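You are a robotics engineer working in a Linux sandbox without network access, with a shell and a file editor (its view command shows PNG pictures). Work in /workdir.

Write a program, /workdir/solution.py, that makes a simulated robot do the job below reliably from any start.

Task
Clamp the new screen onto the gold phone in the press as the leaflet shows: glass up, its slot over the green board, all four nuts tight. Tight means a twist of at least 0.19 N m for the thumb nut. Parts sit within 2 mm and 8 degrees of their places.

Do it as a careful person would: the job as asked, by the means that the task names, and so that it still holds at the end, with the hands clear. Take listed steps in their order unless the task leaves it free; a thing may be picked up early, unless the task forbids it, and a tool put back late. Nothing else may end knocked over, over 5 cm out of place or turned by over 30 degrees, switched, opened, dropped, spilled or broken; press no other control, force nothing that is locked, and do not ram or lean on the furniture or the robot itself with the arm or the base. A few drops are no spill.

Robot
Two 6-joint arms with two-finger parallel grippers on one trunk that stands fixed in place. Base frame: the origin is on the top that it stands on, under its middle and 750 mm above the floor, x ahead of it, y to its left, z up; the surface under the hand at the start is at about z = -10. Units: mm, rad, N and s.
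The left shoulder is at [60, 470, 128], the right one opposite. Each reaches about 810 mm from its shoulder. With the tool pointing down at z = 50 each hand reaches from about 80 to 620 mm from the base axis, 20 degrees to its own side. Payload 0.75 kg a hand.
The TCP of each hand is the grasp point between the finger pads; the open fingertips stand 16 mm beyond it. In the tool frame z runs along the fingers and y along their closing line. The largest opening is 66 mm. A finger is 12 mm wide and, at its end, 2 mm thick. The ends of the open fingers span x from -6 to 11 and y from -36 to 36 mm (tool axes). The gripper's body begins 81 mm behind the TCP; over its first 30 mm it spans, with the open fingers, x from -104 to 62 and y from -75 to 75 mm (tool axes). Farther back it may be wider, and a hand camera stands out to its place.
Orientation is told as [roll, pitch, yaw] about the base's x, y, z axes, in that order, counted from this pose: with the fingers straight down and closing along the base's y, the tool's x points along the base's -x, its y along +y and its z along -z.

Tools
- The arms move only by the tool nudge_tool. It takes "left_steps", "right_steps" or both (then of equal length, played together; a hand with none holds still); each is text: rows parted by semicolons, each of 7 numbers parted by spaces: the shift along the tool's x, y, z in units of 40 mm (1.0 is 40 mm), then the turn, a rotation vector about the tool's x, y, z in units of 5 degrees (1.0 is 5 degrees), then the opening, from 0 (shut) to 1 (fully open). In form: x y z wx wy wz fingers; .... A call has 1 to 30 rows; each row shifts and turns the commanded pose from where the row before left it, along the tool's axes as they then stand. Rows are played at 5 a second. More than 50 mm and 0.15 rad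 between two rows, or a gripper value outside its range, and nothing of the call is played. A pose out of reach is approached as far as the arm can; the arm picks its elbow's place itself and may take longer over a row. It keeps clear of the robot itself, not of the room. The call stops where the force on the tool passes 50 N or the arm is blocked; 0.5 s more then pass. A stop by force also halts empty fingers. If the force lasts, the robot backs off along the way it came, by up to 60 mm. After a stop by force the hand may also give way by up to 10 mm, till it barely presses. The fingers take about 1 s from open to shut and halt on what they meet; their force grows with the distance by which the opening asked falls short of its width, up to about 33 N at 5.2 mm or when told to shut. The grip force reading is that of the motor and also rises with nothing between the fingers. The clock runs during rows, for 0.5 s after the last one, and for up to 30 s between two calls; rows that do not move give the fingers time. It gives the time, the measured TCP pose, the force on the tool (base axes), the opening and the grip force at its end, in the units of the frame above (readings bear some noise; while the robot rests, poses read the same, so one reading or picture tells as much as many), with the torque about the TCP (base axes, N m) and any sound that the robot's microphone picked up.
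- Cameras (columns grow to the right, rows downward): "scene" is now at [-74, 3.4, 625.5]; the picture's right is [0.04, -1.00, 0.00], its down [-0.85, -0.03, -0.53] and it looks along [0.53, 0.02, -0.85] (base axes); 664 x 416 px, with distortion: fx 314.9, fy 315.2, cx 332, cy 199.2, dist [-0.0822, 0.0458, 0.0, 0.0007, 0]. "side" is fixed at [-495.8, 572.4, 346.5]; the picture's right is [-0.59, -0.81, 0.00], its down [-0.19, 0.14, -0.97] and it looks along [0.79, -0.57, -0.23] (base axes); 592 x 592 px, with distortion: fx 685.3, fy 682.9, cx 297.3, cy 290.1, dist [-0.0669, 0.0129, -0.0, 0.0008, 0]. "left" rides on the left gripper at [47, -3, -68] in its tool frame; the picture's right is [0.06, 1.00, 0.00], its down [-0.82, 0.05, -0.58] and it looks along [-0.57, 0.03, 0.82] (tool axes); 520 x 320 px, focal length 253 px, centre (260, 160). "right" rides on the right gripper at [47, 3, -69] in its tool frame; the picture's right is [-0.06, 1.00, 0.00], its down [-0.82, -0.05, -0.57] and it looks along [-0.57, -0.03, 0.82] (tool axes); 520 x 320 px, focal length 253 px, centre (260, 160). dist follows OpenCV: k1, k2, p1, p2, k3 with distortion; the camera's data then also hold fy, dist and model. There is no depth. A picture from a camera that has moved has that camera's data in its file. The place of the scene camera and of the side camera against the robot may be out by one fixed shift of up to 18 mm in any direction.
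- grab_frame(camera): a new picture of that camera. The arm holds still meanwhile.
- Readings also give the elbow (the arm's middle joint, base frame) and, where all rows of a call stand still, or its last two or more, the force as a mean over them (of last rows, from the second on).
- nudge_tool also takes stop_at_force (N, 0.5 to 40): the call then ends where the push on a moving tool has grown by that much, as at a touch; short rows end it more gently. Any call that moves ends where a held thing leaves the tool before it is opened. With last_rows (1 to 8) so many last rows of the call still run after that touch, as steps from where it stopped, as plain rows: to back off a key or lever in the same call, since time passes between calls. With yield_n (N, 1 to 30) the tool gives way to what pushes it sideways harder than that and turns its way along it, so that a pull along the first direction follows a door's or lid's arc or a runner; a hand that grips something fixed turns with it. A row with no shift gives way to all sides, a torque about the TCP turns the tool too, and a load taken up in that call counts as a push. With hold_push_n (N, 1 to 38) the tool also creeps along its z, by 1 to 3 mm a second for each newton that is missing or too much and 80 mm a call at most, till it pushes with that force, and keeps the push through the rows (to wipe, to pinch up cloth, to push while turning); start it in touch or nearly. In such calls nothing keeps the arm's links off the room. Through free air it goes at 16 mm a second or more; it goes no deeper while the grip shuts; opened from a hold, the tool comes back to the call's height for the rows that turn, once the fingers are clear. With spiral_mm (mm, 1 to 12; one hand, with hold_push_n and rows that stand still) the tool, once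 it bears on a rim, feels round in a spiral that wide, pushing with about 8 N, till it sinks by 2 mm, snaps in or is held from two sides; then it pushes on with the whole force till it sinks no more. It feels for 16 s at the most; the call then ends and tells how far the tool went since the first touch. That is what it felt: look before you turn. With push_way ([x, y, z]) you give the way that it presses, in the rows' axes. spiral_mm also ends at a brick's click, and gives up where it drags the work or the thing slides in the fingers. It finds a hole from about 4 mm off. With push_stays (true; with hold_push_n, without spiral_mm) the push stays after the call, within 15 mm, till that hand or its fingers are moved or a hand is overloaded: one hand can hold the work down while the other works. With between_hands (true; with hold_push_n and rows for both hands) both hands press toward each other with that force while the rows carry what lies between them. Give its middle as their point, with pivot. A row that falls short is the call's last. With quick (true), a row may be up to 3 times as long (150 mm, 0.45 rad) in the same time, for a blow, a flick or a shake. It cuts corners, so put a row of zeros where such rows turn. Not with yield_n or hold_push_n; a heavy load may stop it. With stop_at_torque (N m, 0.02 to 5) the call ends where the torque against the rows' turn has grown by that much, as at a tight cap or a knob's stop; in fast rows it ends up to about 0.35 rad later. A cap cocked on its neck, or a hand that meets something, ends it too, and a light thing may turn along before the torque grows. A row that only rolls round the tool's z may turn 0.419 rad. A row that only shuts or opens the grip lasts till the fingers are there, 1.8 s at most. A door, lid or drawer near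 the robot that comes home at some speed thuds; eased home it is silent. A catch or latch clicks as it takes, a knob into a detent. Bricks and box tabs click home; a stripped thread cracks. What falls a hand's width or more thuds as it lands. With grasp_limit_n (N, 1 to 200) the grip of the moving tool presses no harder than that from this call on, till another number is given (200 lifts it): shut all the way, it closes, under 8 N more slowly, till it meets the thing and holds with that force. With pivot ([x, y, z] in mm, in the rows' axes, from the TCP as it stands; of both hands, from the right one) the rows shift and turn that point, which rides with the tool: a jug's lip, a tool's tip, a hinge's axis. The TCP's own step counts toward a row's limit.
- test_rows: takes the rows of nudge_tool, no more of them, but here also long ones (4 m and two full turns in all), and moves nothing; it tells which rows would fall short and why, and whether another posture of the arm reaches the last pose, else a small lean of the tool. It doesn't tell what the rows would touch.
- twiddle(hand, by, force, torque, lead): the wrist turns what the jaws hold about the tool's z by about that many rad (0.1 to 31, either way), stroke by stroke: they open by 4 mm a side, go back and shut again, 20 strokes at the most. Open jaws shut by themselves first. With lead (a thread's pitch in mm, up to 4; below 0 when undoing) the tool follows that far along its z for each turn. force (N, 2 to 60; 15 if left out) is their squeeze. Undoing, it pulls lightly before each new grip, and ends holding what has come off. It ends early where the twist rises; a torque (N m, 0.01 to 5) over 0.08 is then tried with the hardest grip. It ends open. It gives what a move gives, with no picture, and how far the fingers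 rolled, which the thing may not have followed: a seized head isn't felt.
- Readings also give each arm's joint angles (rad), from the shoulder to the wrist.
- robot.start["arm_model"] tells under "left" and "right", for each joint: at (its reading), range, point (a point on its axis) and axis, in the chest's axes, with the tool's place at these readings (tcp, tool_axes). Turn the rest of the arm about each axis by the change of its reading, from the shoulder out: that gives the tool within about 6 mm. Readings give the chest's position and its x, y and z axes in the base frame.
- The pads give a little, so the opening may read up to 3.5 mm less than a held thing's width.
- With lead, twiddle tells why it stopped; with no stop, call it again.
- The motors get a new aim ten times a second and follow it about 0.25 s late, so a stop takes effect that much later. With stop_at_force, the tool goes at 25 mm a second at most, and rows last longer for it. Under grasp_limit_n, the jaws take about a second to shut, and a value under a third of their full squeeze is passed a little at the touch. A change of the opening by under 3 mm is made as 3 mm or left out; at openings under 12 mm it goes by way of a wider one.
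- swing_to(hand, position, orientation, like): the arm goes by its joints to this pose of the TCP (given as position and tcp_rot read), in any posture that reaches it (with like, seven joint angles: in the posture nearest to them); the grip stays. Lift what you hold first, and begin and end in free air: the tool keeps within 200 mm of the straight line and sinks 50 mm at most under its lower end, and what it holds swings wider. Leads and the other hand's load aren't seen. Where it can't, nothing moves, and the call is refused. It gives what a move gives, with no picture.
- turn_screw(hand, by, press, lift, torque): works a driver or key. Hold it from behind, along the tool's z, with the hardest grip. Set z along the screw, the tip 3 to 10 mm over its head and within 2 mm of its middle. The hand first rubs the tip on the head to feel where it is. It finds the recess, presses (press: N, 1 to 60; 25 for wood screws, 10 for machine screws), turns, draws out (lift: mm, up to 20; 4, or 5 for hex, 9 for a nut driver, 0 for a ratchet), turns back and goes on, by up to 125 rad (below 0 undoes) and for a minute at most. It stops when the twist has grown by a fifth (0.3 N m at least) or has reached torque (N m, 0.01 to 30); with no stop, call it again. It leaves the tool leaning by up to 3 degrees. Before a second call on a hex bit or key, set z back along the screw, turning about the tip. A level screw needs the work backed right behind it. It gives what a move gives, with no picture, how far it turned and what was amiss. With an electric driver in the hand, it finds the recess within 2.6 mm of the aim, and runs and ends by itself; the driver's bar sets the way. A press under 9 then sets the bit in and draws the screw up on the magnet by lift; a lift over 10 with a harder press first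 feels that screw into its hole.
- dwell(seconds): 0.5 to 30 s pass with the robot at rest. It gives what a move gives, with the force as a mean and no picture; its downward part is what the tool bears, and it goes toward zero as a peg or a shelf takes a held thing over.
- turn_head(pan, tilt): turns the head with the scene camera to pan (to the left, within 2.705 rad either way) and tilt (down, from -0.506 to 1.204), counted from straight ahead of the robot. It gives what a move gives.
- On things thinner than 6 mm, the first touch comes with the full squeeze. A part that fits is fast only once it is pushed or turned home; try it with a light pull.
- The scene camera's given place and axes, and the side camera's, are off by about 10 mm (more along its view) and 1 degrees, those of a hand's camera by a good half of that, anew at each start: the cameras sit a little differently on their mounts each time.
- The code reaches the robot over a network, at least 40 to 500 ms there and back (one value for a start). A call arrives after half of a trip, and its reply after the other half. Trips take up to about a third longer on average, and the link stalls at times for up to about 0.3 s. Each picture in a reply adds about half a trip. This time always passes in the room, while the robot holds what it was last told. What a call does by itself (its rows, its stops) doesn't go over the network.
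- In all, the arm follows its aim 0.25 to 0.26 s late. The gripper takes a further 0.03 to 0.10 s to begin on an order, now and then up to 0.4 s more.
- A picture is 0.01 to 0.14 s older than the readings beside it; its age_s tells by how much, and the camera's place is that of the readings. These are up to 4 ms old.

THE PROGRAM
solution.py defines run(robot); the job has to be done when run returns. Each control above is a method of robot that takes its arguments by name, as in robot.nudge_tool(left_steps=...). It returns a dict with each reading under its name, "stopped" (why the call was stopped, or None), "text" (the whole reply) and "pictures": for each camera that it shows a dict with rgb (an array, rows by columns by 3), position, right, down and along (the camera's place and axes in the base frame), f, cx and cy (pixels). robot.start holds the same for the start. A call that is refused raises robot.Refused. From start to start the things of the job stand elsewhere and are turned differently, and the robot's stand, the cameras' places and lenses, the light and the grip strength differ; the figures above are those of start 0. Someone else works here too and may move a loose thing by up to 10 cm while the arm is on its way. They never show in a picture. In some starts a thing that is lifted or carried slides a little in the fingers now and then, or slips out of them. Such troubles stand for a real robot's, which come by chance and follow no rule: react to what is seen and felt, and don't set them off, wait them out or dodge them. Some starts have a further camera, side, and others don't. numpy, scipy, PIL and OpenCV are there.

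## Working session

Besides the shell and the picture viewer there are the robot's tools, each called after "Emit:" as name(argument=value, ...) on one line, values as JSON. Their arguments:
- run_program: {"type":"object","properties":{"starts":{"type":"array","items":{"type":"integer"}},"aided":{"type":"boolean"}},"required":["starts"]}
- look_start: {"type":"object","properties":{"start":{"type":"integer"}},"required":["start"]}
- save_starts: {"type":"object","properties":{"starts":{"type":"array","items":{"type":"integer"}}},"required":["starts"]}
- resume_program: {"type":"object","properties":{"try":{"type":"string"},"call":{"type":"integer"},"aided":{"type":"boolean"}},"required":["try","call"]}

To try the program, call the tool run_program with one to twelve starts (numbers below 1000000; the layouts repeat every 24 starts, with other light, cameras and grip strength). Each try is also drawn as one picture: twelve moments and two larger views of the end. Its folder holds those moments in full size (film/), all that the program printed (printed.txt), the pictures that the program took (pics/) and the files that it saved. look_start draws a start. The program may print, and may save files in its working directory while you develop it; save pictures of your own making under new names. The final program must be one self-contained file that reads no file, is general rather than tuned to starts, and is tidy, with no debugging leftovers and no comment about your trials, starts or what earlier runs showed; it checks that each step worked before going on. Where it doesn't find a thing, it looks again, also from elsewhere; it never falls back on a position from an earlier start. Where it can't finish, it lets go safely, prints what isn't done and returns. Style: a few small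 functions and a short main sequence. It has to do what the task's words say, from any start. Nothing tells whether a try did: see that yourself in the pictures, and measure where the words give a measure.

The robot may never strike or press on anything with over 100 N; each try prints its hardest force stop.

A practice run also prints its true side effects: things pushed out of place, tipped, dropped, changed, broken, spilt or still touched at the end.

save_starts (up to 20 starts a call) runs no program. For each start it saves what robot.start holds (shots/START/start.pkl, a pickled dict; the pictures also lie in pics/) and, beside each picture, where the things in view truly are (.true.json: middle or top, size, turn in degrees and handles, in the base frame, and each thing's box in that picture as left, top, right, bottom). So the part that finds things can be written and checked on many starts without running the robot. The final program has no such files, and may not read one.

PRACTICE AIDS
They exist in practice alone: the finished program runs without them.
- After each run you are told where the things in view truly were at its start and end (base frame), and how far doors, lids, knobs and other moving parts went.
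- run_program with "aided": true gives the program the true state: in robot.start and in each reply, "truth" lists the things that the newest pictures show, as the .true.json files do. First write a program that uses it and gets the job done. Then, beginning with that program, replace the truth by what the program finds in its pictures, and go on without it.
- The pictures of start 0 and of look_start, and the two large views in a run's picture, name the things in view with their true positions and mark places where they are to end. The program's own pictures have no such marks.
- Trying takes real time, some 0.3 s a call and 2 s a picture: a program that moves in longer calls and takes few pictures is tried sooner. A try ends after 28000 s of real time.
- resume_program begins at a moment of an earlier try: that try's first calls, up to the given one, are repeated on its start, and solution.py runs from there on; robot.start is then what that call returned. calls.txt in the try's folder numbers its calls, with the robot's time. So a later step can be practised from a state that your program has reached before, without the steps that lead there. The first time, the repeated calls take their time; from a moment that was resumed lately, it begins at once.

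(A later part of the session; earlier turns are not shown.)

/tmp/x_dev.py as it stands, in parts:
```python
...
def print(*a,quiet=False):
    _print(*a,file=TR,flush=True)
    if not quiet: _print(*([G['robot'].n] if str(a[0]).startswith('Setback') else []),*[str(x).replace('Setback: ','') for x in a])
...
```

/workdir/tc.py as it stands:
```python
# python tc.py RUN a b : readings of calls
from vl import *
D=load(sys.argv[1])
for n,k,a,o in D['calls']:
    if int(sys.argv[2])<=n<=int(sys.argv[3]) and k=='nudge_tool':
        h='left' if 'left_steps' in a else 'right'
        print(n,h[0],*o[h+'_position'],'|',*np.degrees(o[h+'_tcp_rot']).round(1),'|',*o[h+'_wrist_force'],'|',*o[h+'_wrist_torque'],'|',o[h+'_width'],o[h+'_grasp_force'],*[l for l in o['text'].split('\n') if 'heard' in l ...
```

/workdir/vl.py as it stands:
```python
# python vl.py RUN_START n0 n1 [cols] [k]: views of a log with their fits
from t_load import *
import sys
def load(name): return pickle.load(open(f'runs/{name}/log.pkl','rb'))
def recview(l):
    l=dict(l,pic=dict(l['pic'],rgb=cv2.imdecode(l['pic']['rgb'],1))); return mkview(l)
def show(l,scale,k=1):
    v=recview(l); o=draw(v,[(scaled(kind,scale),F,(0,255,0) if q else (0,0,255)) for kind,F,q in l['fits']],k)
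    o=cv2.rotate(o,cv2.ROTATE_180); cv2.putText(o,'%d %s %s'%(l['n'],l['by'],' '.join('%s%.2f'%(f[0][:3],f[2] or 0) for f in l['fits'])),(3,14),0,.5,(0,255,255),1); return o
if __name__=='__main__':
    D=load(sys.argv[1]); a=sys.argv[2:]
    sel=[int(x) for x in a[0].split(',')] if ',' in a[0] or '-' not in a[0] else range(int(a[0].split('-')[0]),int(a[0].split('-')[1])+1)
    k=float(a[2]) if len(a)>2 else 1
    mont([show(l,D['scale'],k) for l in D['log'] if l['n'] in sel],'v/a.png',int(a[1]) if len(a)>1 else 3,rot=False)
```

```bash
cd /workdir && ./tt 059_start110 385 416; ./tt 059_start110 545 572
```

```text
 387 peg [ 128. -177.] q0.98 right -0.3 [0. 0. 0.] cost 6.2 
 388 move z190.0 [-1.5 -0.2 1.1 -0.9 -0.6 -0.2] F [ 5.7 -3.3 2.6]
 390 move z110.0 [ 2.7 -3.9 -4.3 -0.9 -0.2 -0.1] F [-2.8 -6.1 -1. ]
 392 grip 22.8 0.0
 393 move z63.3 [ 0.6 -0.5 2.5 -0.2 0.2 0.2] F [ 0.8 -0.1 3.4]
 394 move z38.3 [ 0.4 -0.4 -0.4 0.2 -0.1 -0.3] F [0.9 0.6 4.4]
 395 refit peg 0.96 [0.3 0.1 1.5 0. 0.1 1.1] z-0.7
 396 lower z22.9 [-1.1 0. -1. 0.1 0.4 0.2] F [-0.2 0.5 3.5]
 397 refit peg 0.94 [-0.3 0. 0.4 0. 0.1 0.5] z-0.3
 398 grip 9.9 32.9
 399 move z46.9 [-2.4 -0.9 -2.4 -0. 0.5 0.5] F [ 0. 0.5 -5.9]
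 400 load 0.78 0.80 0.85 0.96 [ -8.8 -0.2 -20.7] pitch 16.9
 401 move z123.8 [-1.5 1.9 -1.1 0.1 0.5 0.1] F [-5.9 -5.3 -1.4]
 402 load 0.73 0.77 0.68 [ -8.8 -0.2 -20.7] pitch 16.8
 402 refit press 0.84 [-0.2 0.6 -0.2 -0. 0. -0.2] z-0.2
 403 move z77.0 [ 0.3 0.3 2.4 -0.1 0.1 -0.6] F [0.2 0.9 3.6]
 404 move z39.6 [-1.2 0.3 0.1 0.3 0.1 0.2] F [0. 0.4 4.1]
 405 load 0.88 [ -8.3 -0.3 -21.2] pitch 16.2
 405 refit press 0.93 [-0.2 -0. -0.2 -0. 0.1 -0. ] z-0.4
 407 trim [ 0.7 -1.5] moved [ 0.5 -1.1]
 408 lower z32.0 [0.2 0.2 2.5 0. 0.1 0.3] F [-0.3 0.7 6.3]
 409 lower z23.9 [ 0.4 1.7 2.6 0.3 0. -0.1] F [-0.4 2. 4.1]
 410 lower z21.9 [0.2 1.8 3.5 0.2 0.1 0.1] F [-0.9 0.4 7.4]
 411 load 0.75 0.76 0.77 [ -8.3 -0.3 -21.1] pitch 16.3
 412 grip 10.9 3.9
 413 grip 22.8 0.0
 414 move z86.0 [ 0.9 -0.6 -0.6 -0.3 0.3 0.2] F [-0.4 1.3 -4.9]
 415 grip 66.0 0.1
 REL 415 table hand tilt 0.29 mine 1 true 1 [ 2.5 -1. -0.3] -> (0, 1)
 416 refit press 0.76 [ 0. 0.1 -0. 0. 0.1 0. ] z-0.4
 416 refit peg 0.96 [ 0.3 -0.4 -0.3 -0. 0.1 1.2] z4.1
 416 CONFIRM peg [-0.4 -0.2 -0.3]
step 3 peg call 416 t 1008
 545 lower z25.0 [ 0.2 1.6 9.5 0.4 -0.1 -0.2] F [-0.6 0.4 14.3]
 546 load 0.72 0.88 0.83 [ -7. -0.4 -23.1] pitch 15.7
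 547 move z46.8 [-0.5 2.4 1. 0.5 0.3 -0.2] F [-0.6 0.6 -5.6]
 548 move z41.4 [-0.3 0.1 0.6 0.2 -0.2 0.2] F [ 4.2 13.1 -1.5]
 549 load 0.75 0.75 0.69 [ -6.9 -0.4 -23.2] pitch 15.5
 549 refit press 0.88 [ 0.1 -0.1 -0.1 -0. 0. 0. ] z-0.4
 551 trim [-0.3 -0.6] moved [-1. -2.]
 553 trim [0.3 0.7] moved [0.7 2.1]
 554 lower z33.6 [-0.4 -0.3 1.3 -0.1 0.1 0.1] F [-0.2 0.6 2.6]
 555 lower z25.5 [ 0.7 0.6 8.7 0.4 -0.2 -0. ] F [-0.8 3. 14.8]
 556 load 0.88 [ -6.6 -0.4 -23.3] pitch 15.5
 557 move z46.4 [ 0.6 0.7 0.8 0. 0. -0.2] F [ 0.3 1.1 -5. ]
 558 move z41.3 [-0.6 -0.4 -0.5 -0.2 0.3 0.1] F [1.2 1.8 2.9]
 559 load 0.79 0.83 0.86 [ -6.6 -0.3 -23.2] pitch 15.4
 559 refit press 0.87 [-0.2 0.1 0.2 -0. -0. 0. ] z-0.2
 561 trim [ 1. -1.3] moved [-0. -0.]
 563 trim [ 0.5 -0.6] moved [ 2. -1.5]
 564 lower z33.7 [-0.2 -0.2 1. 0.1 0.1 0.2] F [0.3 0.9 4.1]
 565 lower z25.6 [ 0. -0.4 1.8 -0.1 -0. 0.3] F [0.6 1.5 2.7]
 566 load 0.79 0.79 0.76 [ -6.9 -0.3 -23.1] pitch 15.5
 567 grip 10.9 3.9
 568 grip 23.1 0.1
 569 move z86.0 [ 0.4 -0.5 2.9 -0.1 -0.1 0. ] F [ 0.2 2.1 -4.2]
 570 grip 65.6 0.0
 REL 570 on press hand tilt 0.28 mine 0 true 2 [1.7 4.6 1. ] -> (0, 2)
 571 refit press 0.81 [ 0.2 0. -0.2 0.1 0. 0. ] z-0.3
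 571 refit peg 0.98 [-0.3 -0.1 -0.2 -0.1 0. -1.6] z4.4
 571 CONFIRM peg [-0.1 0.3 -0.2]
step 4 peg call 571 t 1382
 572 toppled peg [259. 218.] q0.72 left 0.6 [4. 0. 0.] cost 6.9 RELAY [ 375. -105.]
```

```bash
cd /workdir && ./tt 059_start110 500 545 | grep -v -E " trim | grip " ; cat vm.py; rm -f v/a.png; python vm.py 3 1 059_start110:237,405,416,522,526,536,546,566,571
```

```text
 501 move z190.0 [-2. -0.9 1.4 1.1 -0.5 0.1] F [5.2 2.9 2.7]
 503 move z210.0 [ 2.9 0. -2.9 0.6 0.6 0.3] F [-8. 3.5 -4.7]
 505 move z210.0 [ 0.1 -0.9 -0.8 0.1 -0.4 -0.1] F [ 5.7 -2.5 1.9]
 507 move z210.0 [ 1.5 1.8 -0.2 0.1 -0.6 0.2] F [ 2.4 -3.9 4.2]
 509 move z210.0 [-1.4 0.1 -0.6 0.4 -0.1 -0.2] F [ 0.1 5.8 -4.3]
 511 move z210.0 [-1.3 -1.9 -0.9 0.2 0.3 -0.6] F [-2.6 7.5 -4.4]
 513 move z210.0 [-0.7 2.6 -0.2 -0.2 0.5 0.1] F [-5.8 5. -2.9]
 515 move z210.0 [ 1.1 -1.5 -1.2 -0.1 0.5 0. ] F [-11.5 9.8 -6.3]
survey 516 s 0.957 [ 278.5 -118.6 -0.7] [ 790. -649.] 6.3 top0.72 top0.70 top0.63 top0.54 18
 516 peg [ 375. -104.] q0.90 right -0.3 [0. 0. 0.] cost 6.6 
 517 move z190.0 [-2.6 1.7 1.6 -1. -0.5 0.2] F [ 5.3 -3. 3.4]
 519 move z110.0 [ 1.1 -1.2 -5.1 -0.8 0.5 -0.2] F [-4.7 -4.1 0.2]
 522 move z61.4 [ 0.4 0.6 -1.8 0.1 0.2 0.2] F [0.4 0.3 3.2]
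 523 move z36.4 [ 0. -0.7 -1.1 -0. -0. 0. ] F [0.8 0.5 3.8]
 524 refit peg 0.92 [ 0.5 -0.4 2.8 0.1 0.2 1.5] z-1.4
 525 lower z22.2 [-0.2 0.4 -0.1 0.1 0.2 0.1] F [ 0.1 -0.3 2.9]
 526 refit peg 0.91 [-0.3 0.2 -0.3 0.1 0.1 0.8] z-1.6
 528 move z46.4 [ 0. 0.5 0.1 -0. 0. -0.2] F [ 0.7 0. -5.7]
 529 load 0.81 0.79 0.83 0.85 0.83 0.80 [ -8.7 -0.4 -22.1] pitch 16.4
 531 move z125.1 [ 1.3 0.7 0.4 -0.2 -0.3 0.1] F [ -3.6 -12.5 -2.9]
 532 load 0.81 0.85 0.81 [ -8.5 -0.3 -22.1] pitch 16.6
 532 refit press 0.78 [-0.4 -0.2 0.3 0. 0.1 -0. ] z-0.2
 533 move z77.0 [-1.9 -1.2 -0.3 -0.4 0.2 0.1] F [1.2 0.7 2.6]
 534 move z40.9 [-1.3 1.1 0.8 0.2 0.3 0.4] F [-0.5 1.6 3.2]
 535 load 0.80 0.76 0.59 [ -8.3 -0.3 -22.1] pitch 16.5
 535 refit press 0.89 [-0.1 0. -0.1 0. -0. -0. ] z-0.3
 544 lower z33.1 [ 1. 2.5 2.2 0.5 -0.1 0.1] F [-0.3 3.2 3.1]
 545 lower z25.0 [ 0.2 1.6 9.5 0.4 -0.1 -0.2] F [-0.6 0.4 14.3]
# python vm.py cols k RUN:n,n RUN:n,n : views of several logs
from vl import *
out=[]
for a in sys.argv[3:]:
    r,ns=a.split(':'); D=load(r); sel=[]
    for x in ns.split(','): sel+=list(range(int(x.split('-')[0]),int(x.split('-')[-1])+1))
    out+=[show(l,D['scale'],float(sys.argv[2])) for l in D['log'] if l['n'] in sel]
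mont(out,'v/a.png',int(sys.argv[1]),rot=False)
```

View /workdir/v/a.png

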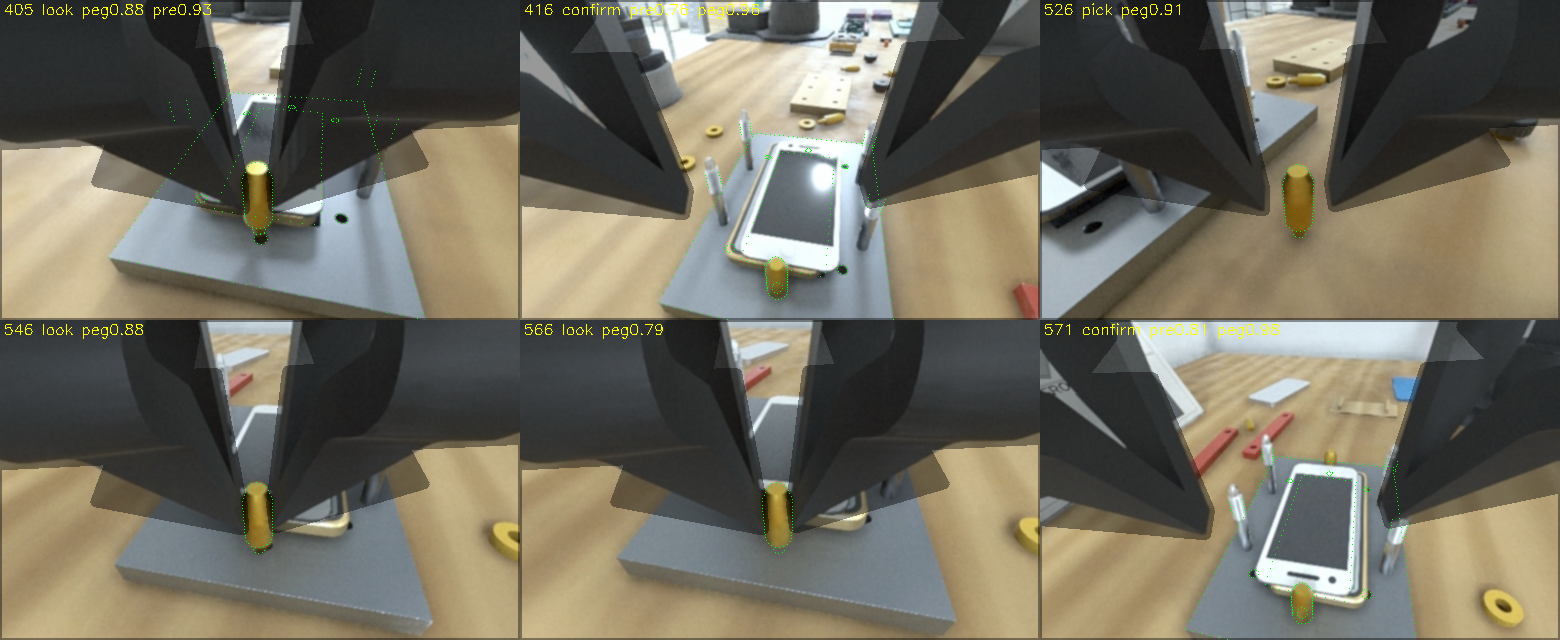

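```bash
cd /workdir && for s in 110 55 63 51; do grep -E "CONFIRM (phone|screen)" runs/059_start$s/trace.txt; done; ./tt 059_start110 222 238; python tc.py 059_start110 228 238
```

```text
      208 CONFIRM phone [0.1 0.5 0.2]
      238 CONFIRM screen [-0.3  3.5 -0. ]
      250 CONFIRM phone [ 2.4 -0.7  1. ]
      297 CONFIRM screen [ 0.  -0.3  0.2]
      243 CONFIRM phone [ 1.4 -0.4  1.2]
      295 CONFIRM screen [-0.3 -0.5  0.3]
      389 CONFIRM phone [ 0.4 -0.3  0.8]
      427 CONFIRM screen [-0.7 -0.1  0.1]
 222 move z32.3 [-0.8 -0. -0.9 -0.1 0.2 -0.1] F [-0.1 -0.9 -6. ]
 223 load 1.00 [-2.2 -0.1 3.2] pitch -0.3
 224 move z110.0 [ 0. -1.5 -1.9 -0.6 -0.2 -0.2] F [-4.6 -8.8 -1.5]
 225 load 0.97 [-2.1 -0.1 3.2] pitch -0.4
 225 refit press 0.00 [ 0. 0. 0. 0. 0. -0.] z-0.4
 226 move z77.0 [ 0.2 0.5 -1.4 -0.2 -0. 0.4] F [-0.1 0.4 2.3]
 227 move z39.6 [-1.3 0.3 0.1 0.2 0.1 0.2] F [0.8 1. 2.5]
 228 load 0.96 [-2.1 -0.1 3.1] pitch -0.4
 228 refit press 0.82 [ 0.1 0. 0.1 -0.1 0.1 -0.1] z-0.3
 230 trim [ 0.9 -0.8] moved [ 0.7 -1.7]
 231 lower z32.1 [ 0. 0.7 1.8 0.1 0. -0. ] F [-0.4 0.2 2.8]
 232 lower z27.1 [0.8 1.5 2.3 0.2 0.1 0.1] F [0.4 1.6 3. ]
 233 lower z22.2 [ 0.3 1.3 1.9 0.2 0. -0. ] F [ 1.9 -0.1 3. ]
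 234 grip 55.8 4.1
 235 grip 65.6 0.1
 236 move z86.0 [ 0.4 0.1 1.6 -0.1 0.1 0.1] F [-0.1 0.4 -4.2]
 237 grip 65.6 0.2
 238 refit press 0.87 [-0.3 0.1 -0. -0. 0. 0. ] z-0.3
 238 refit screen 1.00 [-3.4 -1. -0. 0. 0. 0.2] z22.6
 238 CONFIRM screen [-0.3 3.5 -0. ]
ready 238 t 474 8
step 2 peg call 238 t 474
229 r 276.7 -117.9 55.3 | 1.8 -2.1 103.0 | -1.3 -2.4 1.6 | 0.16 -0.03 0.1 | 55.4 9.7 3rows
231 r 276.8 -117.5 50.9 | 1.7 -2.1 103.0 | -0.4 0.2 2.8 | -0.05 0.07 0.07 | 55.4 10.2 5rows
232 r 277.7 -116.8 46.5 | 1.7 -2.2 103.0 | 0.4 1.6 3.0 | -0.04 0.08 -0.01 | 55.4 9.4 5rows
233 r 277.3 -117.1 41.1 | 1.6 -2.2 102.9 | 1.9 -0.1 3.0 | -0.01 0.1 0.05 | 55.4 10.1 5rows
234 r 277.5 -117.2 40.8 | 1.5 -2.2 102.9 | 1.8 0.3 3.7 | -0.05 0.17 0.08 | 55.8 4.1 2rows 3
235 r 277.2 -117.0 40.8 | 1.6 -2.3 102.9 | 1.6 0.5 3.3 | 0.0 -0.02 0.05 | 65.6 0.1 2rows
236 r 276.7 -116.4 104.4 | 1.9 -2.4 103.6 | -0.1 0.4 -4.2 | 0.04 -0.1 -0.1 | 65.6 0.1 7rows
237 r 276.7 -116.4 104.4 | 1.9 -2.4 103.6 | -0.5 0.9 -4.6 | 0.06 -0.09 -0.12 | 65.6 0.2 2rows
```

```bash
cd /workdir && ls runs/051_start49/ runs/051_start49/film | head -40; for s in 49 96 55 63 50; do echo == $s; grep -E "CONFIRM (phone|screen)|STOCK|does not go in" runs/051_start$s/trace.txt | head; done
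```

```text
runs/051_start49/:
calls.pkl
calls.txt
film
film.png
log.pkl
pics
printed.txt
solution.py
trace.txt

runs/051_start49/film:
00_0s.png
01_31s.png
02_91s.png
03_139s.png
04_198s.png
05_319s.png
06_446s.png
07_690s.png
08_805s.png
09_940s.png
10_1155s.png
11_1320s.png
== 49
      303 CONFIRM phone [1.2 0.4 0.9]
      333 CONFIRM screen [ 1.6 -0.4  0.1]
  STOCK 335 8 -> 7
== 96
      368 CONFIRM phone [-0.4 -0.5  0.6]
      401 CONFIRM screen [ 1.2 -0.3  0.3]
  STOCK 404 8 -> 7
== 55
      354 CONFIRM phone [-0.1  0.9  0.9]
  STOCK 356 7 -> 3
  STOCK 4344 4 -> 5
== 63
      435 CONFIRM phone [ 0.7 -0.3  1. ]
  STOCK 437 7 -> 4
Setback: the peg does not go in.
== 50
  STOCK 305 4 -> 0
```

```bash
cd /workdir && for s in 96 55 63 50 8 51; do echo == $s; grep -E "^[0-9]+ |^x " runs/059_start$s/printed.txt | sed 's/^[0-9x ]*//' | sort | uniq -c | sort -rn; grep -c "^survey" runs/059_start$s/trace.txt; done
```

```text
== 96
      2 the peg lies too far off in the hand.
      1 the peg does not lie on its seat.
      1 the peg does not go in.
9
== 55
      2 the peg lies too far off in the hand.
      2 the fingers do not get round the peg.
      1 the peg is not under the hand.
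      1 the peg does not go in.
      1 no grasp takes a peg to its place.
12
== 63
      3 the peg does not go in.
      1 the fingers do not get round the peg.
9
== 50
      3 the fingers do not get round the peg.
      1 the peg is not in the hand.
13
== 8
     18 the fingers do not get round the peg.
      1 the peg is not under the hand.
4
== 51
     12 the fingers do not get round the peg.
3
```

```bash
cd /workdir && cat x_slab.py; for r in 058_start17 058_start23; do grep -B9 -A4 "^EJECT" runs/$r/trace.txt | sed 's/  */ /g' | cut -c1-190 | head -16; echo; done
```

```text
_fit_in=fit_in
def fit_in(b,seats):
    if b.load.part!='phone': return _fit_in(b,seats)
    load,arm=b.load,b.load.arm; rng=np.random.default_rng(int(abs(b.press.frame[0,3])*100)); R=[]; t0=time.time()
    planned=next(ways_to_put(b,arm,load.thing,load.grip,b.press.frame@seats))
    seat=min(seats,key=lambda seat:norm(b.press.frame@seat@inv(load.grip)-planned[1]))
    T=lambda off=np.eye(4):b.press.frame@seat@off@inv(load.grip)
    depth=(DECK+27)*b.scale-seat[2,3]; approach(b,T,depth+4)
    def note(phase):
        s,L,P=true_pegs(); ph=[t for t in G['truth'] if 'phone' in t['name']][0]
        R.append(dict(i=i,n=b.robot.n,phase=phase,pace=pace,off=off,pegs=len(s),tilts=[p[3] for p in s],zs=[p[2] for p in s],press=(P['centre'],P['yaw'],P['tilt']),phone=ph['tilt'],F=arm.support,e=(inv(b.press.frame@seat)@load.frame)[:3,3]))
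    try:
      for i in range(CFG.get('cycles',70)):
        pace=(35,2.5)[rng.integers(2)]; off=np.clip(rng.normal(0,1,3),-2,2)*(1,1,.012); O=level((*off[:2],0),off[2]); tag=' p%d %s'%(pace,np.round(off*(1,1,57),1))
        G['phase']='hover'; arm.move(raised(T(O),depth+4)); aim(arm,load.grip[:3,3],(b.press.frame@seat@O)[:3,3],.5); aimed=arm.hand; note('hover')
        for k,h in enumerate(np.linspace(depth-1.2,2,3)):
            G['phase']='down%d'%k+tag; arm.push(at_height(aimed,T()[2,3]+h-2.5),pace=pace); note('down%d'%k)
            if arm.hand[2,3]>T()[2,3]+h+4: break
        else:
            G['phase']='relax'+tag; arm.grip(0,grasp_limit_n=3); note('relax')
            G['phase']='open'+tag; arm.grip(66); note('open')
            G['phase']='centre'; v=arm.look(); b.see_press(v); th=Thing('phone',b.scale,b.press.frame@seat); th.refit(v,5)
            g=load.grip.copy(); g[1,3]=0; arm.move(at_height(th.frame@inv(g),T()[2,3]+.5)); aim(arm,g[:3,3],th.frame[:3,3],.4)
            G['phase']='regrip'; g=inv(arm.hand)@th.frame; arm.grip(0,grasp_limit_n=20); load.grip[[0,2],3]=g[[0,2],3]; load.doubt=load.slide; note('regrip')
        G['phase']='lift'; arm.move(at_height(arm.hand,T()[2,3]+depth+5),pace=3); note('lift')
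        b.press.forget(); b.see_press(load.look())
        if R[-1]['pegs']<3 or R[-1]['phone']>4 or time.time()-t0>1000: break
    except Exception: print(traceback.format_exc()[-200:])
    print('cycles',i+1,'pegs',R[-1]['pegs'],'tilt',R[-1]['phone']); pickle.dump(R,open('R.pkl','wb')); raise Halt
 398 move z47.0 [ 0.4 -0.8 -1.5 -0.3 0.1 0.1] F [ 0. 1. -6.7]
 399 load 0.80 0.80 0.78 [-2.4 -0.4 1.2] pitch 0.4
 399 refit press 0.82 [-0.4 0.4 -0.2 -0.2 -0.1 0. ] z-0.0
 400 move z46.1 [ 0.5 -0.3 1.7 0. 0.2 -0.6] F [-2.8 -4.8 -3.5]
 402 trim [-0.5 0.3] moved [0.2 0.2]
 403 fit_in z38.4 [-1.3 -0.1 0.5 0.2 0.2 0.1] F [ 1.2 -0.2 2.4]
 404 fit_in z26.8 [-1.1 -1.5 0.8 -0.1 0.1 0.1] F [0.1 1.3 1.4]
 405 fit_in z15.2 [-0.8 -1. 2.4 -0. 0. -0.1] F [ 0.9 -0.2 5.1]
 406 grip 62.4 3.8
EJECT 407 6 -> 5 open p2 [-1.1 0.9 0.8] grip<new<fit_in<install [(76, -132, 7, 90)]
 407 grip 65.9 0.0
 408 refit press 0.00 [0. 0. 0. 0. 0. 0.] z-0.0
 408 refit phone 0.82 [-0.3 -0.7 1.6 -0.2 -0. -0.5] z18.5
 409 move z16.2 [ 0.3 1.7 -0.9 0.2 -0.3 0.5] F [1.7 1.4 1.3]
--
 712 fit_in z26.0 [-0. 0.2 0.6 -0.1 0.1 0.4] F [ 0. -0.2 2.7]

 353 load 0.81 0.80 0.81 [-3.5 -0. -0.5] pitch 0.0
 353 refit press 0.95 [ 0.8 0.1 0.4 -0. 0. 0. ] z0.1
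 354 move z47.3 [-1.2 -1.1 -5.9 -0.1 0.1 -0. ] F [ 8.2 11.5 -2.6]
 356 trim [1.2 1.1] moved [ 0.4 -0.3]
 358 trim [0.4 0.7] moved [0.9 1.4]
 359 fit_in z39.6 [ 0.7 1.3 1. 0.3 -0.3 0. ] F [1.3 1.2 1.3]
 360 fit_in z28.2 [-0.1 0.6 3.1 0. 0. 0.3] F [-5.6 -6.9 -0.3]
 361 fit_in z16.8 [ 1. 1.2 6.1 0.5 -0.4 0. ] F [ 0. -0.6 2.2]
 362 grip 61.3 5.1
EJECT 363 6 -> 5 open p2 [-0.4 -0.1 -0. ] grip<new<fit_in<install [(-116, -42, 6, 90)]
 363 grip 65.9 0.1
 364 refit press 0.00 [ 0. 0. 0. -0. 0. -0.] z0.1
 364 refit phone 0.74 [-0.7 -1.4 1.1 0.1 0. -0.2] z17.8
 365 move z17.8 [ 0.1 1. 3.7 0.2 -0.1 0.1] F [1.8 2.9 2.3]
```

```bash
cd /workdir && cat > t100.py <<'E'
import pickle,glob,numpy as np
np.set_printoptions(suppress=True,precision=1,linewidth=170)
H=[]
for f in sorted(glob.glob('runs/058_*/R.pkl')):
    R=pickle.load(open(f,'rb'))
    for a,b in zip(R,R[1:]):
        if a['phase']=='relax':
            H.append((a['e'][2],max(a['tilts']),a['F'],a['press'][0][2]-b['press'][0][2],b['pegs']<a['pegs'],max(b['zs'])-min(b['zs']),max(b['tilts'])))
            if b['pegs']<a['pegs']:
                for r in (R[R.index(a)-1] if 0 else a,b): print(f[5:16],r['i'],r['n'],r['phase'],r['tilts'],np.array(r['zs']),r['press'],r['phone'],r['F'],r['e'])
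H=np.array(H,float); print(len(H)); print(np.percentile(H,[5,25,50,75,90,95,99,100],axis=0))
E
python t100.py; for s in 55 63; do n=$(grep -E "CONFIRM phone" runs/051_start$s/trace.txt | awk '{print $1}'); ./tt 051_start$s $((n-8)) $n | grep -E "lower|grip"; echo; done;  for s in 49 96; do n=$(grep -E "CONFIRM screen" runs/051_start$s/trace.txt | awk '{print $1}'); ./tt 051_start$s $((n-8)) $n| grep -E "lower|grip"; echo; done
```

```text
058_start17 1 406 relax [0, 0, 3, 0, 0, 0] [24. 24. 24. 24. 24. 24.] ([283.0, -45.0, 30.0], -92.0, 0) 0 6.3 [-0.8  1.3  0.9]
058_start17 1 407 open [0, 0, 0, 0, 0] [24. 24. 24. 24. 24.] ([283.0, -45.0, 30.0], -92.0, 0) 0 2.9 [ 0.1  1.6 -0. ]
058_start23 0 362 relax [0, 0, 0, 0, 0, 5] [23. 23. 23. 23. 23. 23.] ([340.0, -25.0, 30.0], 82.0, 0) 1 2.4 [-1.7  0.7  5. ]
058_start23 0 363 open [0, 0, 0, 0, 6] [23. 23. 23. 23. 24.] ([340.0, -26.0, 30.0], 82.0, 0) 0 2.6 [-2.1  0.8  5. ]
217
[[ 0.5  0.   2.2  0.   0.   0.   0. ]
 [ 1.2  0.   3.8  0.   0.   0.   0. ]
 [ 1.4  4.   5.2  0.   0.   0.   0. ]
 [ 1.7  6.   7.   0.   0.   0.   0. ]
 [ 2.1  6.   9.   0.   0.   1.   4. ]
 [ 3.1  7.   9.5  0.   0.   1.   6. ]
 [ 5.   7.  11.   0.   0.   1.   7. ]
 [ 5.3  8.  11.6  0.   1.   2.   8. ]]
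 346 lower z41.5 [-0.1 1. 1.9 0.3 -0.1 -0. ] F [0.2 0.1 2.4]
 347 lower z30.1 [-0.4 0.8 1.9 0.4 0.2 -0.2] F [-0.2 0.1 1.4]
 348 lower z18.8 [ 0.6 2.7 4. 0.6 -0.1 -0.3] F [ 0.4 -0.2 5.6]
 349 lower z16.8 [ 0.1 2.5 3.5 0.6 -0.2 -0. ] F [-2.4 -3.9 3. ]
 350 grip 61.2 4.9
 351 grip 65.9 0.0
 353 grip 65.9 0.0

 428 lower z39.5 [-0.3 -1.2 -0.1 0. -0. 0. ] F [0.9 0.6 1.7]
 429 lower z28.2 [-0.6 -0.1 -1. 0.2 0.2 -0.1] F [0.8 2. 2.1]
 430 lower z17.0 [-0.5 0.9 0.8 0.4 0. -0.1] F [1.8 3.7 5.1]
 431 grip 62.9 4.6
 432 grip 66.1 0.0
 434 grip 66.1 0.1

 326 lower z38.1 [ 0.1 -0.1 1.7 0.1 -0.1 -0. ] F [0.2 0.6 3.2]
 327 lower z31.7 [-1. 0.4 1.6 0.3 0.1 0.4] F [-0.1 1.2 2.2]
 328 lower z25.3 [ 0.6 0.6 2.4 -0. -0.1 -0. ] F [ 0.1 -0.4 8.9]
 329 grip 61.5 4.4
 330 grip 66.0 0.0
 332 grip 66.0 0.0

 393 lower z32.9 [-0.2 -0.4 2. 0.1 0.1 -0. ] F [2.6 4.2 2.9]
 394 lower z27.7 [-0.1 1. 3.5 0.2 -0.1 -0. ] F [1.6 2. 3. ]
 395 lower z25.7 [ 0.5 0.2 3.1 0.1 -0.2 -0.1] F [0.6 1.1 3.8]
 396 lower z22.5 [-0.8 -0.2 2.3 -0.1 0.1 0.4] F [-2.3 -3.6 1.7]
 397 grip 55.9 4.4
 398 grip 65.7 0.0
 400 grip 65.7 0.0
```

```bash
cd /workdir && cat > t101.py <<'E'
import pickle,glob,numpy as np
np.set_printoptions(suppress=True,precision=1,linewidth=170)
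for f in sorted(glob.glob('runs/058_*/R.pkl')):
    R=pickle.load(open(f,'rb')); k=[j for j,r in enumerate(R) if r['phase']=='open']
    a,b=R[k[0]-1],R[k[0]]
    print(f[14:16],'opens',len(k),'first i',b['i'],R[0]['press'][0][:2],a['press'][0][:2],b['press'][0][:2],R[0]['press'][1],a['press'][1],a['tilts'],b['tilts'],a['F'],a['e'])
E
python t101.py; ls runs | sed 's/_.*//' | uniq -c | tail -12; cat x_rel.py
```

```text
10 opens 29 first i 0 [287.0, 31.0] [287.0, 31.0] [287.0, 31.0] -85.0 -85.0 [0, 4, 0, 0, 0, 0] [0, 0, 0, 0, 0, 0] 3.7 [ 0.1 -0.2  1.5]
11 opens 26 first i 0 [286.0, -55.0] [286.0, -55.0] [286.0, -55.0] -96.0 -96.0 [0, 6, 0, 0, 0, 0] [0, 0, 0, 0, 0, 0] 3.6 [0.2 0.5 0.9]
12 opens 7 first i 0 [254.0, -18.0] [254.0, -18.0] [254.0, -18.0] -90.0 -90.0 [0, 0, 0, 0, 0, 0] [0, 0, 0, 0, 0, 0] 3.3 [-1.1  0.6  1. ]
13 opens 28 first i 0 [297.0, -30.0] [297.0, -30.0] [297.0, -30.0] -92.0 -92.0 [0, 1, 0, 0, 0, 0] [0, 0, 0, 0, 0, 0] 0.0 [-1.1  0.6  1.3]
15 opens 29 first i 0 [191.0, -33.0] [191.0, -33.0] [191.0, -33.0] 171.0 171.0 [0, 5, 3, 0, 0, 0] [0, 0, 2, 0, 0, 0] 5.1 [-1.7  1.3  0.5]
17 opens 27 first i 0 [283.0, -45.0] [283.0, -45.0] [283.0, -45.0] -92.0 -92.0 [0, 0, 0, 0, 0, 0] [0, 0, 0, 0, 0, 0] 3.1 [0.3 0.  1.4]
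23 opens 7 first i 0 [340.0, -25.0] [340.0, -25.0] [340.0, -26.0] 82.0 82.0 [0, 0, 0, 0, 0, 5] [0, 0, 0, 0, 6] 2.4 [-1.7  0.7  5. ]
4/ opens 27 first i 0 [245.0, -78.0] [245.0, -78.0] [245.0, -78.0] -95.0 -95.0 [0, 6, 0, 0, 0, 0] [0, 0, 0, 0, 0, 0] 4.4 [0.7 0.5 1.4]
55 opens 15 first i 0 [275.0, -86.0] [275.0, -86.0] [275.0, -86.0] -98.0 -98.0 [0, 7, 0, 0, 0, 5] [0, 0, 0, 0, 0, 3] 9.5 [-1.9  1.3  3.2]
6/ opens 2 first i 0 [258.0, -45.0] [258.0, -45.0] [258.0, -45.0] 5.0 5.0 [1, 0, 0, 0, 4, 0] [0, 0, 0, 0, 3, 0] 4.4 [-1.1 -0.2  1.1]
8/ opens 10 first i 0 [288.0, -21.0] [288.0, -21.0] [288.0, -21.0] -91.0 -91.0 [0, 0, 6, 0, 5, 0] [0, 0, 0, 0, 3, 0] 5.4 [ 0.8 -1.1  0.1]
9/ opens 10 first i 0 [263.0, -115.0] [263.0, -115.0] [263.0, -115.0] -92.0 -92.0 [0, 0, 0, 0, 0, 0] [0, 0, 0, 0, 0, 0] 5.9 [-0.1 -0.1  0.9]
      1 048
     12 049
      2 050
     10 051
      1 052
      1 053
      1 054
      1 055
      1 056
      1 057
     12 058
      9 059
def pegs_true(robot,b):
    robot.grab_frame(camera='scene'); T=G['truth']; P=[t for t in T if 'press base' in t['name']][0]
    F=level(P['centre'],np.radians(P['yaw'])); n=0
    for t in T:
        if 'peg' in t['name'] and t['tilt']<15:
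            p=apply(inv(F),t['centre'])[:2]; n+=min(norm(p-np.array(h)*b.scale) for h in HOLES)<4
    return n,sum('peg' in t['name'] for t in T)
def run(robot):
    G['robot']=robot=Proxy(robot); G['bench']=b=Bench(robot); rng=np.random.default_rng(int(abs(robot.start['right_position'][0])*10)); R=[]
    SWEEP['left']=SWEEP['left'][4:]; SWEEP['right']=[SWEEP['right'][i] for i in (0,3,4,7,8,9)]
    b.survey(); t0=time.time()
    try:
      while time.time()-t0<1200:
        b.seen=[t for t in b.seen if t.kind!='toppled peg' and t.quality>.8]
        if not b.loose('peg'): break
        try: install(b)
        except Trouble as e: print('inst',e); let_go(b); continue
        arm=b.active; seat=b.fitted[-1][1]; rel=inv(b.press.frame)@G['relhand']@G['relgrip']; grip=G['relgrip']
        n0=pegs_true(robot,b); thing=Thing('peg',b.scale,b.press.frame@seat)
        target=lambda:b.press.frame@seat@inv(grip)
        arm.opening=opening_for(thing); arm.move(raised(target(),25)); aim(arm,target(),(0,0,0),1.5)
        while time.time()-t0<1200:
            tr=int(rng.integers(5))
            arm.push(raised(target(),-1)); aim(arm,target(),(0,0,0),1.2)
            arm.grip(0,grasp_limit_n=6 if tr==2 else 200); g=inv(arm.hand)@b.press.frame@seat; g[1,3]=0; g[:3,:3]=grip[:3,:3]
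            T=lambda:b.press.frame@seat@inv(g)
            arm.move(raised(arm.hand,14)); v=arm.look(); b.see_press(v.without([apply(arm.hand@g,thing.body)]))
            off=np.r_[rng.normal(0,.5,2),0]; aim(arm,pose(off)@T(),g[:3,3],1.)
            depth=9*b.scale; ok=lower(arm,T()[2,3]+depth-1.2)
            if ok: ok=lower(arm,T()[2,3]+(5 if tr==3 else 2))
            if ok and tr==4: lower(arm,T()[2,3]-1.5)
            e=(inv(b.press.frame@level(seat[:3,3]))@arm.hand@g)[:3,3]; F=arm.support
            k=0
            while not ok and k<5:
                k+=1; arm.move(raised(T(),14)); aim(arm,T(),g[:3,3],.7); ok=lower(arm,T()[2,3]+depth-1.2) and lower(arm,T()[2,3]+(5 if tr==3 else 2))
                e=(inv(b.press.frame@level(seat[:3,3]))@arm.hand@g)[:3,3]
            arm.ease()
            if tr==1: arm.grip(0,grasp_limit_n=3)
            arm.grip(opening_for(thing)); n1=pegs_true(robot,b)
            R.append((tr,k,*e,F,n0[0]-n1[0],n0[1]-n1[1],robot.n)); print(R[-1],quiet=True)
            if n1[0]<n0[0] and n1[1]==n0[1] or not b.seated(arm.look(),'peg',seat): 
                if not b.seated(arm.look(),'peg',seat): R[-1]=R[-1][:6]+(9,)+R[-1][7:]; break
            n0=n1
        arm.move(raised(arm.hand,70))
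    except Exception: print(traceback.format_exc()[-500:])
    R=np.array(R); np.save('R.npy',R)
    print([(tr,int((R[:,0]==tr).sum()),int(((R[:,0]==tr)&(R[:,6]>0)).sum())) for tr in range(5)])
    pickle.dump(dict(log=LOG,calls=CALLS,scale=b.scale),open('log.pkl','wb'))
wrap(globals(),'release',None,lambda b:G.update(relhand=b.load.arm.hand,relgrip=b.load.grip))
```

```bash
cd /workdir && cat > t102.py <<'E'
import glob,numpy as np
np.set_printoptions(suppress=True,precision=1,linewidth=170)
for f in sorted(glob.glob('runs/034_*/R.npy')):
    R=np.load(f); s=''
    for a,b in zip(np.r_[0,R[:-1,-1]],R):
        s+=('|' if b[-1]-a>32 else '')+(str(int(b[0])) if b[6]<=0 else '[%d:%d z%.1f F%.0f]'%(b[0],b[6],b[4],b[5]))
    print(f[14:16],s)
E
python t102.py
```

```text
1/ |342140343233100014014441141314442443341|43002212234114043
10 |4304031|141301021100311112104224204|001412444|[3:9 z9.0 F11]|421242
11 |30100122124130223402000241302034041232234[3:9 z4.8 F3]|1[0:9 z-0.0 F4]|402124
6/ |[4:9 z-0.8 F12]|[0:9 z0.2 F5]|41141131[3:1 z4.0 F3]|04030130|[2:9 z7.6 F12]|4012|3
8/ |043112[3:9 z4.6 F9]|[3:9 z5.0 F3]|301330031401223212114031211[2:9 z1.9 F7]|200431121[2:9 z1.2 F6]|0
9/ |410444|330040|0144134131044300341200000112414031[3:9 z4.4 F8]
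```

```bash
cd /workdir; for r in 110:283 110:428 110:759; do ./tt 059_start${r%:*} $((${r#*:}-6)) ${r#*:} | grep -E "refit|lower"; echo; done; for s in 51 8 50 55 63; do for n in $(grep "do not get round" runs/059_start$s/printed.txt | awk '{print $1}' | grep -v x | sed -n '1p;3p'); do echo $s; ./tt 059_start$s $((n-7)) $n | grep -E "refit|lower|toppled peg \["; done; done
```

```text
 281 refit toppled peg 0.87 [-0.1 0.2 -1.9 0.2 -0.2 -0.5] z-2.3
 282 lower z-0.7 [-0.5 0.7 3.5 -0.1 -0.1 0. ] F [1.1 0.1 7. ]
 283 lower z-2.7 [-0.4 0.5 5.4 -0.1 0.1 -0.2] F [-10.5 7.9 10.2]

 424 refit toppled peg 0.85 [-0.2 0. -0.6 0.4 -0.8 0.4] z-2.8
 427 lower z-0.8 [ 1.3 -0.3 3.2 0.1 -0.1 -0.1] F [-1.7 0.3 8. ]
 428 lower z-2.8 [ 1.3 -0.4 5.1 -0.1 -0.1 0.1] F [ 0.9 -0.2 10.4]

 758 refit toppled peg 0.87 [ 0.2 -0.1 0.2 -0.4 0.7 -0.7] z-2.0
 759 lower z-0.7 [ 0.3 -0.4 3.3 -0.1 0.1 -0.1] F [ 2.2 2.1 10. ]

51
 615 refit toppled peg 0.87 [ 0.4 0.5 -0.9 -0.4 -0.5 -0.2] z-1.8
 618 lower z-0.8 [-0.8 -0.1 4. -0.5 0.1 0.1] F [-7. 7.9 19.3]
51
 768 refit toppled peg 0.88 [-0. 0.3 -0.8 0.3 0.5 -0.2] z-1.8
 771 lower z-0.8 [-1.4 -0.3 3.8 -0.7 0. -0.1] F [-6.6 10.1 22.7]
8
 269 toppled peg [344. 188.] q0.73 left 0.6 [4. 0. 0.] cost 6.8 RELAY [375. -35.]
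 275 refit toppled peg 0.85 [ 0.4 0.4 0.7 -0.6 0.3 -0.2] z-1.7
 276 lower z-0.7 [-1. 0.5 3.3 -0.1 -0.1 -0.5] F [-1. 2.8 9.8]
8
 317 refit toppled peg 0.85 [ 0.6 -0.1 -1.3 1.6 -0.7 -0.1] z-1.5
 318 lower z-0.6 [-0.5 0.5 3.4 -0.4 0.1 -0.1] F [-1.6 2.8 10.2]
50
 1628 refit toppled peg 0.96 [-0.5 0.8 0.5 0. -0. -0.4] z0.7
 1629 lower z3.8 [ 0.8 -1.2 3.6 -0.5 0.1 0.2] F [ 9.4 -5.4 7.6]
 1630 lower z1.8 [ 0.8 -1.1 5.6 -0.5 0.1 0.2] F [1.8 0.3 8.2]
50
 1712 refit toppled peg 0.94 [ 0. -0.2 0. 0.1 -0. 0. ] z0.8
 1713 lower z3.9 [ 1.2 -1.1 3.9 -0.3 -0.4 -0.2] F [ 2.7 -1.9 4.2]
 1714 lower z1.9 [ 1.9 -1.2 5.7 -0.9 0.1 0.2] F [10.5 -7.3 7.5]
 1715 lower z-0.1 [ 2. -1.2 7.6 -0.9 -0.1 0.6] F [ 9.8 -6.6 9. ]
55
 481 refit peg 0.00 [ 0. 0. 0. -0. 0. 0.] z-1.0
 481 refit peg 0.63 [ 6.2 4.3 -8.3 0. 0. -0.1] z-9.4
 483 lower z15.9 [-0.7 -0.1 -0.1 -0.1 0.3 0.3] F [ 0.4 -1.2 3.2]
 484 refit peg 0.00 [ 0. 0. 0. 0. -0. -0.] z-9.4
63
 1991 refit toppled peg 0.79 [-0.1 0.1 0.9 -0.8 -3.2 0.9] z-0.2
 1994 lower z1.0 [ 0.6 -1.1 4.8 -0.2 -0.1 -0.1] F [ 2.3 0.7 11.7]
```

```bash
cd /workdir && for s in 63 55 96; do echo == $s; grep -E "cost|TROUBLE|^survey" runs/059_start$s/trace.txt | sed 's/  */ /g' | cut -c1-120 | awk '$1+0>560 || $2+0>560' | grep -v survey; done
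```

```text
== 63
 575 toppled peg [ 358. -205.] q0.69 right 0.45 [4. 0. 0.] cost 9.4 RELAY [ 165. -140.]
 633 toppled peg [ 273. -246.] q0.67 right 0 [-2. 0. -2.] cost 3.3 RELAY [ 186.5 -140. ]
 696 peg [ 236. -177.] q1.00 right 0 [0. 0. 0.] cost 6.0 
 TROUBLE 767 fit_in
 798 peg [165. 108.] q0.98 left 0 [0. 0. 0.] cost 5.8 
 TROUBLE 879 fit_in
 905 peg [201. 68.] q0.99 left 0 [0. 0. 0.] cost 6.5 
 964 toppled peg [ 166. -142.] q0.78 right 0.72 [4. 0. 0.] cost 6.5 RELAY [200. 70.]
 1032 peg [374. -37.] q0.97 right 0 [0. 0. 0.] cost 7.1 
 TROUBLE 1118 fit_in
 1179 toppled peg [ 264. -203.] q0.76 right 0.6 [4. 0. 0.] cost 6.2 RELAY [ 165. -140.]
 1243 peg [ 304. -142.] q1.00 right 0 [0. 0. 0.] cost 7.2 
 1278 peg [252. 102.] q0.71 left 0 [0. 0. 0.] cost 8.9 
 1985 toppled peg [246. 44.] q0.77 left -0.3 [-2. 0. -2.] cost 4.1 RELAY [143.5 105. ]
 TROUBLE 1994 pick
 2580 toppled peg [245. 44.] q0.77 left 0 [-2. 0. -2.] cost 3.9 RELAY [143.5 105. ]
== 55
 597 peg [374. 67.] q0.98 left -0.3 [0. 0. 0.] cost 5.7 
 628 toppled peg [263. 259.] q0.55 left 0.6 [4. 0. 0.] cost 7.6 RELAY [165. -70.]
 690 peg [339. 30.] q0.97 left 0 [0. 0. 0.] cost 7.4 
 954 toppled peg [214. 209.] q0.81 left 0 [4. 0. 0.] cost 3.3 RELAY [165. -90.7]
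 1029 toppled peg [165. -72.] q0.73 right 0.6 [4. 0. 0.] cost 8.7 RELAY [ 165. -140.]
 1089 peg [446. -68.] q0.97 right -0.15 [0. 0. 0.] cost 8.2 
 TROUBLE 1167 fit_in
 1224 peg [163. -68.] q0.88 right 0 [0. 0. 0.] cost 7.6 
 TROUBLE 1236 fit_in
 1261 peg [164. -68.] q0.98 right 0 [0. 0. 0.] cost 7.8 
 1519 toppled peg [ 332. -304.] q0.65 right 0 [4. 0. 0.] cost 2.3 RELAY [165. -90.7]
 1523 toppled peg [ 345. -326.] q0.74 right 0.45 [4. 0. 0.] cost 10.4 RELAY [165. -70.]
 1766 toppled peg [ 333. -304.] q0.60 right 0 [4. 0. 0.] cost 2.6 RELAY [165. -90.7]
 TROUBLE 1827 next_move
 1936 toppled peg [166. -75.] q0.51 right 0.6 [4. 0. 0.] cost 7.5 RELAY [ 165. -140.]
 TROUBLE 1944 pick
 2094 toppled peg [153. -66.] q0.47 right 0.6 [4. 0. 0.] cost 10.0 RELAY [ 165. -140.]
 2159 peg [ 131. -209.] q0.96 right 0 [0. 0. 0.] cost 8.4 
 TROUBLE 2171 fit_in
 2196 peg [ 165. -139.] q0.98 right 0 [0. 0. 0.] cost 8.4 
== 96
 591 toppled peg [330. 209.] q0.72 left 0.72 [4. 0. 0.] cost 7.5 RELAY [410. 35.]
 594 peg [335. 216.] q0.74 left 0 [0. 0. 0.] cost 5.9 
 620 toppled peg [330. 209.] q0.76 left 0.72 [4. 0. 0.] cost 6.7 RELAY [410. 35.]
 696 peg [128. -36.] q1.00 left 0 [0. 0. 0.] cost 5.0 
 741 toppled peg [360. 171.] q0.80 left -0.72 [4. 0. 0.] cost 11.4 RELAY [410. 35.]
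 770 peg [ 309. -107.] q1.00 right 0 [0. 0. 0.] cost 5.0 
 TROUBLE 783 fit_in
 807 peg [199. 38.] q1.00 left 0 [0. 0. 0.] cost 5.0 
 928 toppled peg [385. 123.] q0.73 left 0 [-2. 0. -2.] cost 4.3 RELAY [410. 15.7]
 973 toppled peg [411. 33.] q0.73 left 0.6 [4. 0. 0.] cost 7.1 RELAY [200. 35.]
 1033 peg [375. 142.] q1.00 left 0 [0. 0. 0.] cost 6.0 
 TROUBLE 1116 confirm
 1199 toppled peg [204. 73.] q0.74 left 0.6 [4. 0. 0.] cost 7.0 RELAY [410. 35.]
 1259 peg [375. 181.] q1.00 left 0 [0. 0. 0.] cost 5.0 
 TROUBLE 1272 fit_in
 1286 peg [412. 34.] q1.00 left -0.15 [0. 0. 0.] cost 6.8 
 TROUBLE 1369 fit_in
 1384 peg [411. 32.] q0.98 left -0.15 [0. 0. 0.] cost 7.2 
 1499 toppled peg [232. -66.] q0.80 right -0.45 [4. 0. 0.] cost 5.5 RELAY [410. 15.7]
 1565 toppled peg [410. 41.] q0.83 left 0.72 [4. 0. 0.] cost 6.1 RELAY [200. 35.]
```

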